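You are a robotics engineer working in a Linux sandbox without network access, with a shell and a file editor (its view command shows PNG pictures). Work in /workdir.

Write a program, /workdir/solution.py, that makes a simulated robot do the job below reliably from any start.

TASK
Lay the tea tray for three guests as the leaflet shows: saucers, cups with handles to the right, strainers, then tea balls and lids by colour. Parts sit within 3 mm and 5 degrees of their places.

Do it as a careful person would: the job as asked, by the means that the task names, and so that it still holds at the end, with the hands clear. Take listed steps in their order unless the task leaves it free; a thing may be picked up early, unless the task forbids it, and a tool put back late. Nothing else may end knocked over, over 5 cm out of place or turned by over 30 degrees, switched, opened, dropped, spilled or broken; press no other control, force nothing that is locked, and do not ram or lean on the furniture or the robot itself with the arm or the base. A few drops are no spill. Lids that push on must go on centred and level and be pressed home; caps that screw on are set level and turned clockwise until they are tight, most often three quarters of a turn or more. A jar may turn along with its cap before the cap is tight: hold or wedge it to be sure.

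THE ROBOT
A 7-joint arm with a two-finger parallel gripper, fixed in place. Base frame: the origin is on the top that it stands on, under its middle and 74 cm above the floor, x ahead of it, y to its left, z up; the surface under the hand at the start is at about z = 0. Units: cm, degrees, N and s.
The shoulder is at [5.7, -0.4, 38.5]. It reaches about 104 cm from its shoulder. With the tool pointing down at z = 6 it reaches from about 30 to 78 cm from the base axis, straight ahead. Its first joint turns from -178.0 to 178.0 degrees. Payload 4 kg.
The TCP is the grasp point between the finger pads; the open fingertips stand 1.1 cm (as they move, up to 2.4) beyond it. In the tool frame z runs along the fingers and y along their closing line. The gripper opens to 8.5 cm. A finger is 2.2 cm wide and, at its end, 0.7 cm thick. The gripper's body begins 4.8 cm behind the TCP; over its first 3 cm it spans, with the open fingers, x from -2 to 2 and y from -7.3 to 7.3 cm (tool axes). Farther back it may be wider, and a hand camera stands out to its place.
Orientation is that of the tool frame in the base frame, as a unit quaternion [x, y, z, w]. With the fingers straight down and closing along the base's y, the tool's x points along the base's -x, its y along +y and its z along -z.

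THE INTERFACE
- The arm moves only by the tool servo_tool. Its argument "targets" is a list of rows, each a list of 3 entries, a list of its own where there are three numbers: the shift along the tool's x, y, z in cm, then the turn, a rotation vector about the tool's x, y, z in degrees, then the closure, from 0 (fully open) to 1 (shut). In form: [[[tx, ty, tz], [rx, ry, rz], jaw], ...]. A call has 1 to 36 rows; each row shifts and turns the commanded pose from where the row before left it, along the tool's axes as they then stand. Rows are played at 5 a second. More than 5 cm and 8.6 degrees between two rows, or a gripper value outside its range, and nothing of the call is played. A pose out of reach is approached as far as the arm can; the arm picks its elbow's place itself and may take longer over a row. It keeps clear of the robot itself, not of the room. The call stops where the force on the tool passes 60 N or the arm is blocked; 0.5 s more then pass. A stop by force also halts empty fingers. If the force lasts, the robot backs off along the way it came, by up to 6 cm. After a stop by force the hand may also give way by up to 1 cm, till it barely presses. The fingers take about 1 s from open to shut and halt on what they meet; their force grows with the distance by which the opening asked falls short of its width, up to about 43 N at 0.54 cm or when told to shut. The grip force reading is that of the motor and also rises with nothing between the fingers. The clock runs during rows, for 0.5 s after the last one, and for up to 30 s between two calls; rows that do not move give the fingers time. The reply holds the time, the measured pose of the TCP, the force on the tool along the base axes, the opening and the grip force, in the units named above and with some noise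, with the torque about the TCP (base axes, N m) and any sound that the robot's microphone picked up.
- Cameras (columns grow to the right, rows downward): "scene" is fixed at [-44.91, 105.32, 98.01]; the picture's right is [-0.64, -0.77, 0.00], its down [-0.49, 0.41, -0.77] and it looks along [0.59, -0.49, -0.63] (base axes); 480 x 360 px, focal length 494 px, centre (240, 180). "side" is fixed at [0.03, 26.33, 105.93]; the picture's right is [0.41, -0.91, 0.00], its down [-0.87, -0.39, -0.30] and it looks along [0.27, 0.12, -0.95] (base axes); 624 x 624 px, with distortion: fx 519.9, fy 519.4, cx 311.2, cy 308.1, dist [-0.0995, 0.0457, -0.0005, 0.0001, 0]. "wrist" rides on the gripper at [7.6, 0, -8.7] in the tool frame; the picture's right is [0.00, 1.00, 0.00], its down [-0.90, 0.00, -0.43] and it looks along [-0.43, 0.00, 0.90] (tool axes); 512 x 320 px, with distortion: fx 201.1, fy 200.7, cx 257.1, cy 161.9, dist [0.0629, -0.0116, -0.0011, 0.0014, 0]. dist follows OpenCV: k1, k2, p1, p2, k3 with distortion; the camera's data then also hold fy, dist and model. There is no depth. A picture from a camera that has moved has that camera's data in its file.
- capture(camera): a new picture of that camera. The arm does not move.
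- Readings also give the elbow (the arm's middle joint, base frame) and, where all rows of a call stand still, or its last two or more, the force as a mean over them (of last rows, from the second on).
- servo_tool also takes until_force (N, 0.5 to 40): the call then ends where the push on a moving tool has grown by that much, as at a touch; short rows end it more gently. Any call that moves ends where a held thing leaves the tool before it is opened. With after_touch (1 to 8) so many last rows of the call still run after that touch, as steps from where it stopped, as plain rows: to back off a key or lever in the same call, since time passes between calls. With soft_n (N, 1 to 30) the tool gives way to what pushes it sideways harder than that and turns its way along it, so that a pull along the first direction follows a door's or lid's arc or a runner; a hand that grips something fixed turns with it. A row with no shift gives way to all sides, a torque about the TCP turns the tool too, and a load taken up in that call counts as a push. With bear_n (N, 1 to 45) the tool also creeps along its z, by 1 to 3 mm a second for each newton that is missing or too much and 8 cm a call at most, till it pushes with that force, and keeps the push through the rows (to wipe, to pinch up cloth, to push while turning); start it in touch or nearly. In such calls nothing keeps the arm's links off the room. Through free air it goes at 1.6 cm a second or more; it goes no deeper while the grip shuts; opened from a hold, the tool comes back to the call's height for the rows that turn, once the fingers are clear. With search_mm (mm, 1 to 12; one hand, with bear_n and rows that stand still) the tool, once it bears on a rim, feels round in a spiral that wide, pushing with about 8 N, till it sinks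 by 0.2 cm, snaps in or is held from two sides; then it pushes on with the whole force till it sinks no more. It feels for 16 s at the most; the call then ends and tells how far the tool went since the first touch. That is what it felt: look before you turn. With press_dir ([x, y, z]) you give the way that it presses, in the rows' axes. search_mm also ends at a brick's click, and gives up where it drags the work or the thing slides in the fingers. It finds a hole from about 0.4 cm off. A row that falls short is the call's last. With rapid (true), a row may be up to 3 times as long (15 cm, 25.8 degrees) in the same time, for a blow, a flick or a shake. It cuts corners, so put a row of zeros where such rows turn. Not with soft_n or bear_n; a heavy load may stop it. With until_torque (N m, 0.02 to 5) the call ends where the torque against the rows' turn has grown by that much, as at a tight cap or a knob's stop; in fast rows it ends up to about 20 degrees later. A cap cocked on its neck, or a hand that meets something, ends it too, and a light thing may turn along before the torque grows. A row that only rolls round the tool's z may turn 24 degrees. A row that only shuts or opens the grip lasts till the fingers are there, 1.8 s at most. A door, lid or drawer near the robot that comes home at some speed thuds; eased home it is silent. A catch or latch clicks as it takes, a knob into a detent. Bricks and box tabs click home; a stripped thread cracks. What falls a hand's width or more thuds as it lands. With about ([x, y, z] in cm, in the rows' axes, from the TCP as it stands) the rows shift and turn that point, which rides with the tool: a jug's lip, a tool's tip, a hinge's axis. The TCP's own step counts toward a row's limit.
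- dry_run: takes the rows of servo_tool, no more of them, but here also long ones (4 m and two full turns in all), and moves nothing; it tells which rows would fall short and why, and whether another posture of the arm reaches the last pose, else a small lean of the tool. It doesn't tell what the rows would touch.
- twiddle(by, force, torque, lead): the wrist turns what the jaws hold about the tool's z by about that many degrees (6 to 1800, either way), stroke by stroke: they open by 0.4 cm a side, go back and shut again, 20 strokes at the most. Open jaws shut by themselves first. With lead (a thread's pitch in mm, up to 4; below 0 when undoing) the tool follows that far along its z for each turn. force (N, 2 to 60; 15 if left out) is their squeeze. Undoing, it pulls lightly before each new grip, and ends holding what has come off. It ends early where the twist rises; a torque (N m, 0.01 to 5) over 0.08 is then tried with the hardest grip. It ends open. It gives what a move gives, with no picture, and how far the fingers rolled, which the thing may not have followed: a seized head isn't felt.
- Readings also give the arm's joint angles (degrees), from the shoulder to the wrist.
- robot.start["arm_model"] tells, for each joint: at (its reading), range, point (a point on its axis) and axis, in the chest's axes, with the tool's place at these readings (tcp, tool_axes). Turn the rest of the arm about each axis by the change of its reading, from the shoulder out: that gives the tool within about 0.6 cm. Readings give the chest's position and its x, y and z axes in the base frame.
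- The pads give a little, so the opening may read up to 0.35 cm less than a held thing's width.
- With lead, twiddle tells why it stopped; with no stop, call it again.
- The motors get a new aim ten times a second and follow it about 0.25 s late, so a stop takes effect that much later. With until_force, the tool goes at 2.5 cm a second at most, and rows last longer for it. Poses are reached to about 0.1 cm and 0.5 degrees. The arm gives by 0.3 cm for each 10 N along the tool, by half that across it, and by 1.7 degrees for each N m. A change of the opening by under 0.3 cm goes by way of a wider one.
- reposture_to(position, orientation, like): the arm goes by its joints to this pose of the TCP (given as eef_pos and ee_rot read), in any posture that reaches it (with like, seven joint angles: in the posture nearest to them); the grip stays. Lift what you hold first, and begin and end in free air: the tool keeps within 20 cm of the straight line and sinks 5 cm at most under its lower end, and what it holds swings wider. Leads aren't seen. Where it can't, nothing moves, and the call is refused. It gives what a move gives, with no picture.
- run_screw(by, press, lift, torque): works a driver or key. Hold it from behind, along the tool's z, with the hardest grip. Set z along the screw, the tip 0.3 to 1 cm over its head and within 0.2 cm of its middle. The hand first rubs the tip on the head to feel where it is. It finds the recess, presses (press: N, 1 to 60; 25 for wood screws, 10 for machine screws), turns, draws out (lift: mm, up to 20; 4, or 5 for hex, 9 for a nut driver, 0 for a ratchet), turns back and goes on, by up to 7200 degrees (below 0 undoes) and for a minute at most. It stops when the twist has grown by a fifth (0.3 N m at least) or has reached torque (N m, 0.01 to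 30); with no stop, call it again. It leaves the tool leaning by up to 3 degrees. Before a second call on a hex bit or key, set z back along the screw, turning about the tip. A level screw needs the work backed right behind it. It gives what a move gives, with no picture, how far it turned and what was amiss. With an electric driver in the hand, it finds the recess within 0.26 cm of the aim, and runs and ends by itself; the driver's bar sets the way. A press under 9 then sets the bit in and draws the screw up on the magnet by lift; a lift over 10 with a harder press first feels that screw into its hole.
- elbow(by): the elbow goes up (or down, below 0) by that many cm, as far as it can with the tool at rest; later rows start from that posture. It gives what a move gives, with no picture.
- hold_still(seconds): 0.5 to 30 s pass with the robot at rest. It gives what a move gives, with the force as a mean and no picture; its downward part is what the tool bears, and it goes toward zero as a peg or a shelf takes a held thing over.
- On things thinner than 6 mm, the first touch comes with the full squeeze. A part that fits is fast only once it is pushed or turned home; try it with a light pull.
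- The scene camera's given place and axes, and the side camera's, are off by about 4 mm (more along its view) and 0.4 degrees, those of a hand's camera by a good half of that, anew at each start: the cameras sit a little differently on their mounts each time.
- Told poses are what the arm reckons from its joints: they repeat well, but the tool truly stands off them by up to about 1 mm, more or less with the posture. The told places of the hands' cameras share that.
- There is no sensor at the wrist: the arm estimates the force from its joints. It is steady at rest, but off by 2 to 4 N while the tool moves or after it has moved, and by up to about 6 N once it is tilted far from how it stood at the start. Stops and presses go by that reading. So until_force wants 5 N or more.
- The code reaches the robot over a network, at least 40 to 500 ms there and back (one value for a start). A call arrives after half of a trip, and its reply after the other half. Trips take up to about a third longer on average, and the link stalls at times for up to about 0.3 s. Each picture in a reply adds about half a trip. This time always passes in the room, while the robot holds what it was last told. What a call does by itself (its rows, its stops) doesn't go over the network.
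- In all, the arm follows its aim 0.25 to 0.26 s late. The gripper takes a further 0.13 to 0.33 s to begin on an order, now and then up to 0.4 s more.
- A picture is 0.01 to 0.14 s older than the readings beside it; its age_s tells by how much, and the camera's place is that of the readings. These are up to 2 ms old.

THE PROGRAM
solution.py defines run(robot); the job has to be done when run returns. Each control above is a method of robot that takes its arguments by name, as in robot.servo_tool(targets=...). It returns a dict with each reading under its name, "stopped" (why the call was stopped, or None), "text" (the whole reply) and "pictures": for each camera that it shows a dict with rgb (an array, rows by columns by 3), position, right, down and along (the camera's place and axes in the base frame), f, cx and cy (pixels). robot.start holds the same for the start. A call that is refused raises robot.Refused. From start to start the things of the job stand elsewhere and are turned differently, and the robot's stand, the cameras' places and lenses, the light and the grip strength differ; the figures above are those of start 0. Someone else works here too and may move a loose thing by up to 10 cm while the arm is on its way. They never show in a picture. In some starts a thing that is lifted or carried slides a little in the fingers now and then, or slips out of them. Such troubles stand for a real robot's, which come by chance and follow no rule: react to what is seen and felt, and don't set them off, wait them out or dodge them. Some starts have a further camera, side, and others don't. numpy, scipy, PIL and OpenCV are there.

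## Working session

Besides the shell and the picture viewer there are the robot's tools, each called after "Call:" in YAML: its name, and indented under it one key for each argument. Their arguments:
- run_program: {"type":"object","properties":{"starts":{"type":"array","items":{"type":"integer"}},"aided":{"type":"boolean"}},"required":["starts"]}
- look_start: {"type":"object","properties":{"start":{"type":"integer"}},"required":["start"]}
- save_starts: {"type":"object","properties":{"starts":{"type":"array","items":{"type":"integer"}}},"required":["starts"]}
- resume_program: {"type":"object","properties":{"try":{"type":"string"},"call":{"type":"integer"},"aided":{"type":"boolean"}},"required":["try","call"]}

Start 0 reads:
time: 0.0
eef_pos: [36.78, 7.96, 34.1]
ee_rot: [0.0, 1.0, 0.0, 0.001]
force: [0.0, 0.0, 0.0]
moment: [0.0, 0.0, 0.0]
finger_gap: 8.51
grip_force: 0.0
joint angles: [-40.5, 15.1, -66.1, 111.8, 15.6, 62.8, 147.9]
elbow: [13.28, -7.51, 79.29]
chest position: [-0.01, -0.01, 38.49]
chest axes: [[1.0, -0.0004, 0.0], [0.0004, 1.0, 0.0], [0.0, 0.0, 1.0]]
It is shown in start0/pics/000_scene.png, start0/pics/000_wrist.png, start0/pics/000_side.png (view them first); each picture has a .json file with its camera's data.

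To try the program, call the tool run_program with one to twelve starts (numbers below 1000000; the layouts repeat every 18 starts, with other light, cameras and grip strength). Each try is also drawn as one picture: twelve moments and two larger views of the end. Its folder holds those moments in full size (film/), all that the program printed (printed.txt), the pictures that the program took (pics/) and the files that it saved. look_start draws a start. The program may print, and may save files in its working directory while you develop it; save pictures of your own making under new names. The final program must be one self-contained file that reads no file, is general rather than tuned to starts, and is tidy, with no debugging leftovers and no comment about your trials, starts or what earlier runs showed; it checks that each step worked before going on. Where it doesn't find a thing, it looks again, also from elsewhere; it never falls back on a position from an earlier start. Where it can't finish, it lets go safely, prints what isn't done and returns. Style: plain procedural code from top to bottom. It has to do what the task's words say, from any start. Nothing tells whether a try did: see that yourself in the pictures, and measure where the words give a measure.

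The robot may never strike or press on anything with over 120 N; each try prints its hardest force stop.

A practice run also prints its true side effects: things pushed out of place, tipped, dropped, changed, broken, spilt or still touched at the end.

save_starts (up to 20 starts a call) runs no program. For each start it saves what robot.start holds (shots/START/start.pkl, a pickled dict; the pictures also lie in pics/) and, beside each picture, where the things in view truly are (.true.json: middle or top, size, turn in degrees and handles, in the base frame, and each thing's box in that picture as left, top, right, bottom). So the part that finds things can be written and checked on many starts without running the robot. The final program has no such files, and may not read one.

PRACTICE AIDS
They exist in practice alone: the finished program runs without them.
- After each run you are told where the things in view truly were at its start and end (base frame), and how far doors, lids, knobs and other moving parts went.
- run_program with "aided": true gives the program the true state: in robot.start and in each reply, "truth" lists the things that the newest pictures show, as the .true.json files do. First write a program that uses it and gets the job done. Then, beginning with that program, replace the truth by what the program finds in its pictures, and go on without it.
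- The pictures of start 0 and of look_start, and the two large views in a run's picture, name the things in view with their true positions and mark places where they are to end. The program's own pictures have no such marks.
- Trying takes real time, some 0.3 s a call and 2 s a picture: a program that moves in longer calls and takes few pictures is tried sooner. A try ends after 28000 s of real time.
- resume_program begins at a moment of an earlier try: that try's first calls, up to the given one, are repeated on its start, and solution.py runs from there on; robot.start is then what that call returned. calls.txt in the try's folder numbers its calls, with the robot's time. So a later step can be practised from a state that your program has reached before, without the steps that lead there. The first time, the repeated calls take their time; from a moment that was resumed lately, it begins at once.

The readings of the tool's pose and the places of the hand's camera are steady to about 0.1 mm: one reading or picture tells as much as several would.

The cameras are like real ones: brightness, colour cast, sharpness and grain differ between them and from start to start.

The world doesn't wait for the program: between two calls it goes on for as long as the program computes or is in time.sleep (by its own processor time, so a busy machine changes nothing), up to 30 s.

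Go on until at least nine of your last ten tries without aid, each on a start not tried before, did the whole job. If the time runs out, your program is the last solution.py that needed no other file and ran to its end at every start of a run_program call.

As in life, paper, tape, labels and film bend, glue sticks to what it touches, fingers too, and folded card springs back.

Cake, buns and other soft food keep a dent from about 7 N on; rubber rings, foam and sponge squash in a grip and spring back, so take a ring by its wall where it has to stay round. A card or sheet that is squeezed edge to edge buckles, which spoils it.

```bash
cd /workdir; ls -laR . | head -50; cat start0/pics/*.json; nproc; free -g; python3 -c "import cv2, scipy, numpy; print(cv2.__version__, scipy.__version__, numpy.__version__)"
```

```text
.:
total 16
drwxr-xr-x  4 agent agent 4096 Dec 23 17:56 .
drwxr-xr-x 22 root  root  4096 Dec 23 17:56 ..
drwxr-xr-x  2 agent agent 4096 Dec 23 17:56 pics
drwxr-xr-x  3 agent agent 4096 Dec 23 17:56 start0

./pics:
total 8
drwxr-xr-x 2 agent agent 4096 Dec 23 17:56 .
drwxr-xr-x 4 agent agent 4096 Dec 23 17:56 ..

./start0:
total 12
drwxr-xr-x 3 agent agent 4096 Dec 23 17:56 .
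drwxr-xr-x 4 agent agent 4096 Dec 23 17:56 ..
drwxr-xr-x 2 agent agent 4096 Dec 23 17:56 pics

./start0/pics:
total 1076
drwxr-xr-x 2 agent agent   4096 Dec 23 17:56 .
drwxr-xr-x 3 agent agent   4096 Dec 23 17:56 ..
-rw-r--r-- 1 agent agent    195 Jan  1  1970 000_scene.json
-rw-r--r-- 1 agent agent 260543 Jan  1  1970 000_scene.png
-rw-r--r-- 1 agent agent    273 Jan  1  1970 000_side.json
-rw-r--r-- 1 agent agent 580323 Jan  1  1970 000_side.png
-rw-r--r-- 1 agent agent    270 Jan  1  1970 000_wrist.json
-rw-r--r-- 1 agent agent 236932 Jan  1  1970 000_wrist.png
{"position": [-44.91, 105.32, 98.01], "right": [-0.6402, -0.7682, 0.0], "down": [-0.4871, 0.406, -0.7732], "along": [0.594, -0.495, -0.6342], "f": 494.5, "cx": 240.0, "cy": 180.0, "age_s": 0.128}{"position": [0.03, 26.33, 105.93], "right": [0.4076, -0.9132, 0.0], "down": [-0.8713, -0.3889, -0.2994], "along": [0.2734, 0.122, -0.9541], "f": 519.9, "cx": 311.2, "cy": 308.1, "fy": 519.4, "dist": [-0.0995, 0.0457, -0.0005, 0.0001, 0], "model": "radial", "age_s": 0.125}{"position": [29.33, 7.96, 42.81], "right": [0.0013, 1.0, 0.0013], "down": [0.9021, -0.0018, 0.4316], "along": [0.4316, 0.0005, -0.9021], "f": 201.1, "cx": 257.1, "cy": 161.9, "fy": 200.7, "dist": [0.0629, -0.0116, -0.0011, 0.0014, 0], "model": "radial", "age_s": 0.109}2
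               total        used        free      shared  buff/cache   available
Mem:               3           0           3           0           0           3
Swap:              0           0           0
4.12.0 1.16.1 2.3.5
```

View /workdir/start0/pics/000_scene.png

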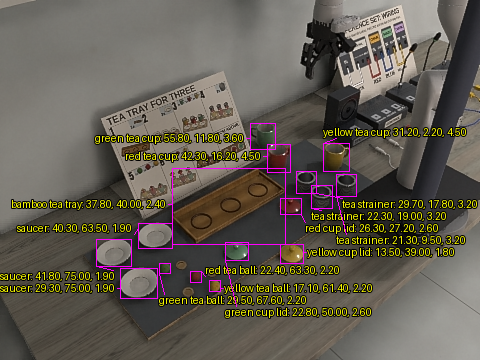

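View /workdir/start0/pics/000_wrist.png

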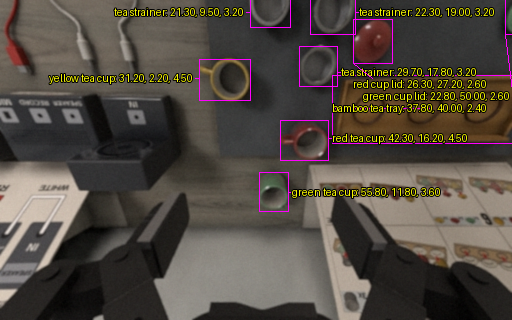

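View /workdir/start0/pics/000_side.png

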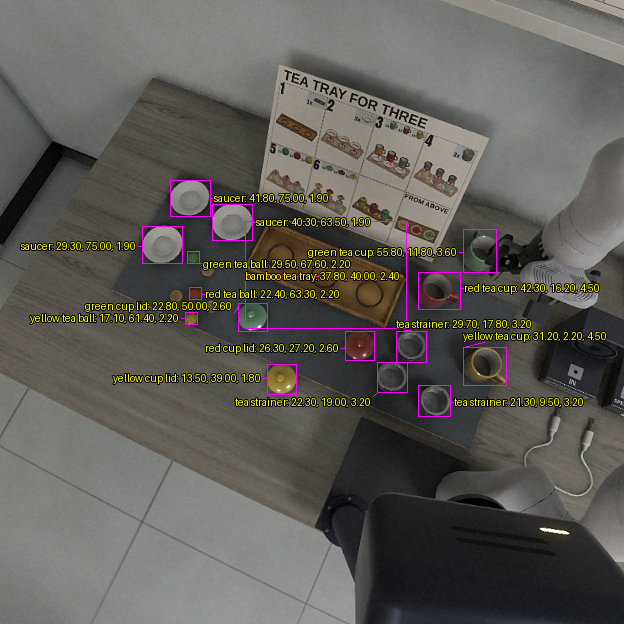

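Call:
save_starts:
  starts: [0,1,2,3,4,5,6,7,8,9,10,11,12,13,14,15,16,17]

```text
shots/0: start.pkl, pics/000_scene.true.json, pics/000_wrist.true.json, pics/000_side.true.json
shots/1: start.pkl, pics/000_scene.true.json, pics/000_wrist.true.json, pics/000_side.true.json
shots/2: start.pkl, pics/000_scene.true.json, pics/000_wrist.true.json, pics/000_side.true.json
shots/3: start.pkl, pics/000_scene.true.json, pics/000_wrist.true.json, pics/000_side.true.json
shots/4: start.pkl, pics/000_scene.true.json, pics/000_wrist.true.json, pics/000_side.true.json
shots/5: start.pkl, pics/000_scene.true.json, pics/000_wrist.true.json, pics/000_side.true.json
shots/6: start.pkl, pics/000_scene.true.json, pics/000_wrist.true.json, pics/000_side.true.json
shots/7: start.pkl, pics/000_scene.true.json, pics/000_wrist.true.json, pics/000_side.true.json
shots/8: start.pkl, pics/000_scene.true.json, pics/000_wrist.true.json, pics/000_side.true.json
shots/9: start.pkl, pics/000_scene.true.json, pics/000_wrist.true.json, pics/000_side.true.json
shots/10: start.pkl, pics/000_scene.true.json, pics/000_wrist.true.json, pics/000_side.true.json
shots/11: start.pkl, pics/000_scene.true.json, pics/000_wrist.true.json, pics/000_side.true.json
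shots/12: start.pkl, pics/000_scene.true.json, pics/000_wrist.true.json, pics/000_side.true.json
shots/13: start.pkl, pics/000_scene.true.json, pics/000_wrist.true.json, pics/000_side.true.json
shots/14: start.pkl, pics/000_scene.true.json, pics/000_wrist.true.json, pics/000_side.true.json
shots/15: start.pkl, pics/000_scene.true.json, pics/000_wrist.true.json, pics/000_side.true.json
shots/16: start.pkl, pics/000_scene.true.json, pics/000_wrist.true.json, pics/000_side.true.json
shots/17: start.pkl, pics/000_scene.true.json, pics/000_wrist.true.json, pics/000_side.true.json
```

Call:
look_start:
  start: 1

```text
time: 0.0
eef_pos: [29.45, 34.44, 29.17]
ee_rot: [0.0, 1.0, 0.0, 0.0]
force: [0.0, 0.0, 0.0]
moment: [0.0, 0.0, 0.0]
finger_gap: 8.51
grip_force: 0.0
joint angles: [50.3, 22.0, -7.1, 101.9, 3.2, 56.3, 121.4]
elbow: [16.39, 11.7, 77.49]
chest position: [-0.01, -0.02, 38.5]
chest axes: [[1.0, 0.0, 0.0], [0.0, 1.0, 0.0], [0.0, 0.0, 1.0]]
pictures: runs/002_start1/pics/000_scene.png, runs/002_start1/pics/000_wrist.png, runs/002_start1/pics/000_side.png
```

```bash
cd /workdir; ls shots/0 shots/0/pics; cat shots/0/pics/000_side.true.json; echo; python3 -c "
import pickle
d=pickle.load(open('shots/0/start.pkl','rb'))
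for k,v in d.items():
    if k=='pictures':
        for c,p in v.items(): print(c,{a:(b.shape if a=='rgb' else b) for a,b in p.items()})
    else: print(k,v)
"
```

```text
shots/0:
pics
start.pkl

shots/0/pics:
000_scene.json
000_scene.png
000_scene.true.json
000_side.json
000_side.png
000_side.true.json
000_wrist.json
000_wrist.png
000_wrist.true.json
{"time_s": 0.0, "things": [{"name": "bamboo tea tray", "centre": [37.8, 40.0, 2.4], "size": [32.5, 11.5, 3.0], "yaw": -90.0, "tilt": 0, "foot_top_z": [0.9, 3.9], "box": [245, 221, 406, 328]}, {"name": "saucer", "centre": [41.8, 75.0, 1.9], "size": [8.8, 8.8, 2.0], "yaw": -90.0, "tilt": 0, "foot_top_z": [0.9, 2.9], "box": [170, 180, 210, 216]}, {"name": "yellow tea cup", "centre": [31.2, 2.2, 4.5], "size": [8.5, 6.0, 7.2], "yaw": -109.0, "tilt": 0, "foot_top_z": [0.9, 8.1], "box": [463, 347, 506, 385]}, {"name": "tea strainer", "centre": [29.7, 17.8, 3.2], "size": [5.8, 5.8, 4.5], "yaw": -173.0, "tilt": 0, "foot_top_z": [0.9, 5.4], "box": [396, 331, 426, 362]}, {"name": "yellow tea ball", "centre": [17.1, 61.4, 2.2], "size": [2.6, 2.6, 2.6], "yaw": -47.0, "tilt": 0, "foot_top_z": [0.9, 3.5], "box": [185, 312, 197, 324]}, {"name": "yellow cup lid", "centre": [13.5, 39.0, 1.8], "size": [6.0, 6.0, 3.4], "yaw": -24.0, "tilt": 3, "foot_top_z": [-0.1, 3.7], "box": [267, 364, 296, 394]}, {"name": "saucer", "centre": [29.3, 75.0, 1.9], "size": [8.8, 8.8, 2.0], "yaw": -90.0, "tilt": 0, "foot_top_z": [0.9, 2.9], "box": [142, 226, 182, 263]}, {"name": "red tea cup", "centre": [42.3, 16.2, 4.5], "size": [8.5, 6.0, 7.2], "yaw": -90.0, "tilt": 0, "foot_top_z": [0.9, 8.1], "box": [418, 272, 460, 309]}, {"name": "tea strainer", "centre": [22.3, 19.0, 3.2], "size": [5.8, 5.8, 4.5], "yaw": -90.0, "tilt": 0, "foot_top_z": [0.9, 5.4], "box":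 [377, 362, 407, 392]}, {"name": "red tea ball", "centre": [22.4, 63.3, 2.2], "size": [2.6, 2.6, 2.6], "yaw": 118.0, "tilt": 0, "foot_top_z": [0.9, 3.5], "box": [189, 287, 201, 299]}, {"name": "red cup lid", "centre": [26.3, 27.2, 2.6], "size": [6.0, 6.0, 3.4], "yaw": -88.0, "tilt": 0, "foot_top_z": [0.9, 4.3], "box": [345, 331, 374, 360]}, {"name": "saucer", "centre": [40.3, 63.5, 1.9], "size": [8.8, 8.8, 2.0], "yaw": -90.0, "tilt": 0, "foot_top_z": [0.9, 2.9], "box": [212, 204, 252, 240]}, {"name": "green tea cup", "centre": [55.8, 11.8, 3.6], "size": [8.5, 6.0, 7.2], "yaw": 30.0, "tilt": 0, "foot_top_z": [0.0, 7.2], "box": [463, 229, 496, 272]}, {"name": "tea strainer", "centre": [21.3, 9.5, 3.2], "size": [5.8, 5.8, 4.5], "yaw": -90.0, "tilt": 0, "foot_top_z": [0.9, 5.4], "box": [418, 385, 450, 416]}, {"name": "green tea ball", "centre": [29.5, 67.6, 2.2], "size": [2.6, 2.6, 2.6], "yaw": -74.0, "tilt": 0, "foot_top_z": [0.9, 3.5], "box": [187, 251, 199, 263]}, {"name": "green cup lid", "centre": [22.8, 50.0, 2.6], "size": [6.0, 6.0, 3.4], "yaw": -90.0, "tilt": 0, "foot_top_z": [0.9, 4.3], "box": [238, 303, 267, 331]}]}
stopped None
text time: 0.0
eef_pos: [36.78, 7.96, 34.1]
ee_rot: [0.0, 1.0, 0.0, 0.001]
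force: [0.0, 0.0, 0.0]
moment: [0.0, 0.0, 0.0]
finger_gap: 8.51
grip_force: 0.0
joint angles: [-40.5, 15.1, -66.1, 111.8, 15.6, 62.8, 147.9]
elbow: [13.28, -7.51, 79.29]
chest position: [-0.01, -0.01, 38.49]
chest axes: [[1.0, -0.0004, 0.0], [0.0004, 1.0, 0.0], [0.0, 0.0, 1.0]]
time 0.0
eef_pos [36.78, 7.96, 34.1]
ee_rot [0.0, 1.0, 0.0, 0.001]
force [0.0, 0.0, 0.0]
moment [0.0, 0.0, 0.0]
finger_gap 8.51
grip_force 0.0
joint angles [-40.5, 15.1, -66.1, 111.8, 15.6, 62.8, 147.9]
elbow [13.28, -7.51, 79.29]
chest position [-0.01, -0.01, 38.49]
chest axes [[1.0, -0.0004, 0.0], [0.0004, 1.0, 0.0], [0.0, 0.0, 1.0]]
scene {'position': array([-44.91, 105.32,  98.01]), 'right': array([-0.6402, -0.7682,  0.    ]), 'down': array([-0.4871,  0.406 , -0.7732]), 'along': array([ 0.594 , -0.495 , -0.6342]), 'f': 494.5, 'cx': 240.0, 'cy': 180.0, 'age_s': 0.128, 'rgb': (360, 480, 3)}
wrist {'position': array([29.33,  7.96, 42.81]), 'right': array([0.0013, 1.    , 0.0013]), 'down': array([ 0.9021, -0.0018,  0.4316]), 'along': array([ 4.316e-01,  5.000e-04, -9.021e-01]), 'f': 201.1, 'cx': 257.1, 'cy': 161.9, 'fy': 200.7, 'dist': array([ 0.0629, -0.0116, -0.0011,  0.0014,  0.    ]), 'model': 'radial', 'age_s': 0.109, 'rgb': (320, 512, 3)}
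side {'position': array([3.0000e-02, 2.6330e+01, 1.0593e+02]), 'right': array([ 0.4076, -0.9132,  0.    ]), 'down': array([-0.8713, -0.3889, -0.2994]), 'along': array([ 0.2734,  0.122 , -0.9541]), 'f': 519.9, 'cx': 311.2, 'cy': 308.1, 'fy': 519.4, 'dist': array([-0.0995,  0.0457, -0.0005,  0.0001,  0.    ]), 'model': 'radial', 'age_s': 0.125, 'rgb': (624, 624, 3)}
arm_model {'at': [-40.53, 15.15, -66.08, 111.8, 15.59, 62.76, 147.93], 'range': [[-175.0, 175.0], [-126.0, 126.0], [-175.0, 175.0], [2.0, 145.0], [-175.0, 175.0], [-117.0, 117.0], [-175.0, 175.0]], 'point': [[6.0, 0.0, -12.83], [5.65, -0.41, 0.0], [9.41, -4.47, 20.31], [13.33, -7.48, 40.77], [28.79, 2.93, 31.4], [36.76, 7.94, 26.56], [36.77, 7.96, 9.81]], 'axis': [[0.0, 0.0, 1.0], [0.6498, 0.7601, 0.0], [-0.1986, 0.1698, -0.9653], [-0.4072, 0.8816, 0.2388], [-0.7539, -0.4721, 0.4569], [-0.5308, 0.8475, -0.0002], [-0.001, -0.0004, 1.0]], 'slides': [False, False, False, False, False, False, False], 'tcp': [36.79, 7.97, -4.39], 'tool_axes': [[-1.0, 0.0003, -0.001], [0.0003, 1.0, 0.0004], [0.001, 0.0004, -1.0]]}
```

View /workdir/runs/002_start1/pics/000_side.png

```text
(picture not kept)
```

View /workdir/runs/002_start1/pics/000_wrist.png

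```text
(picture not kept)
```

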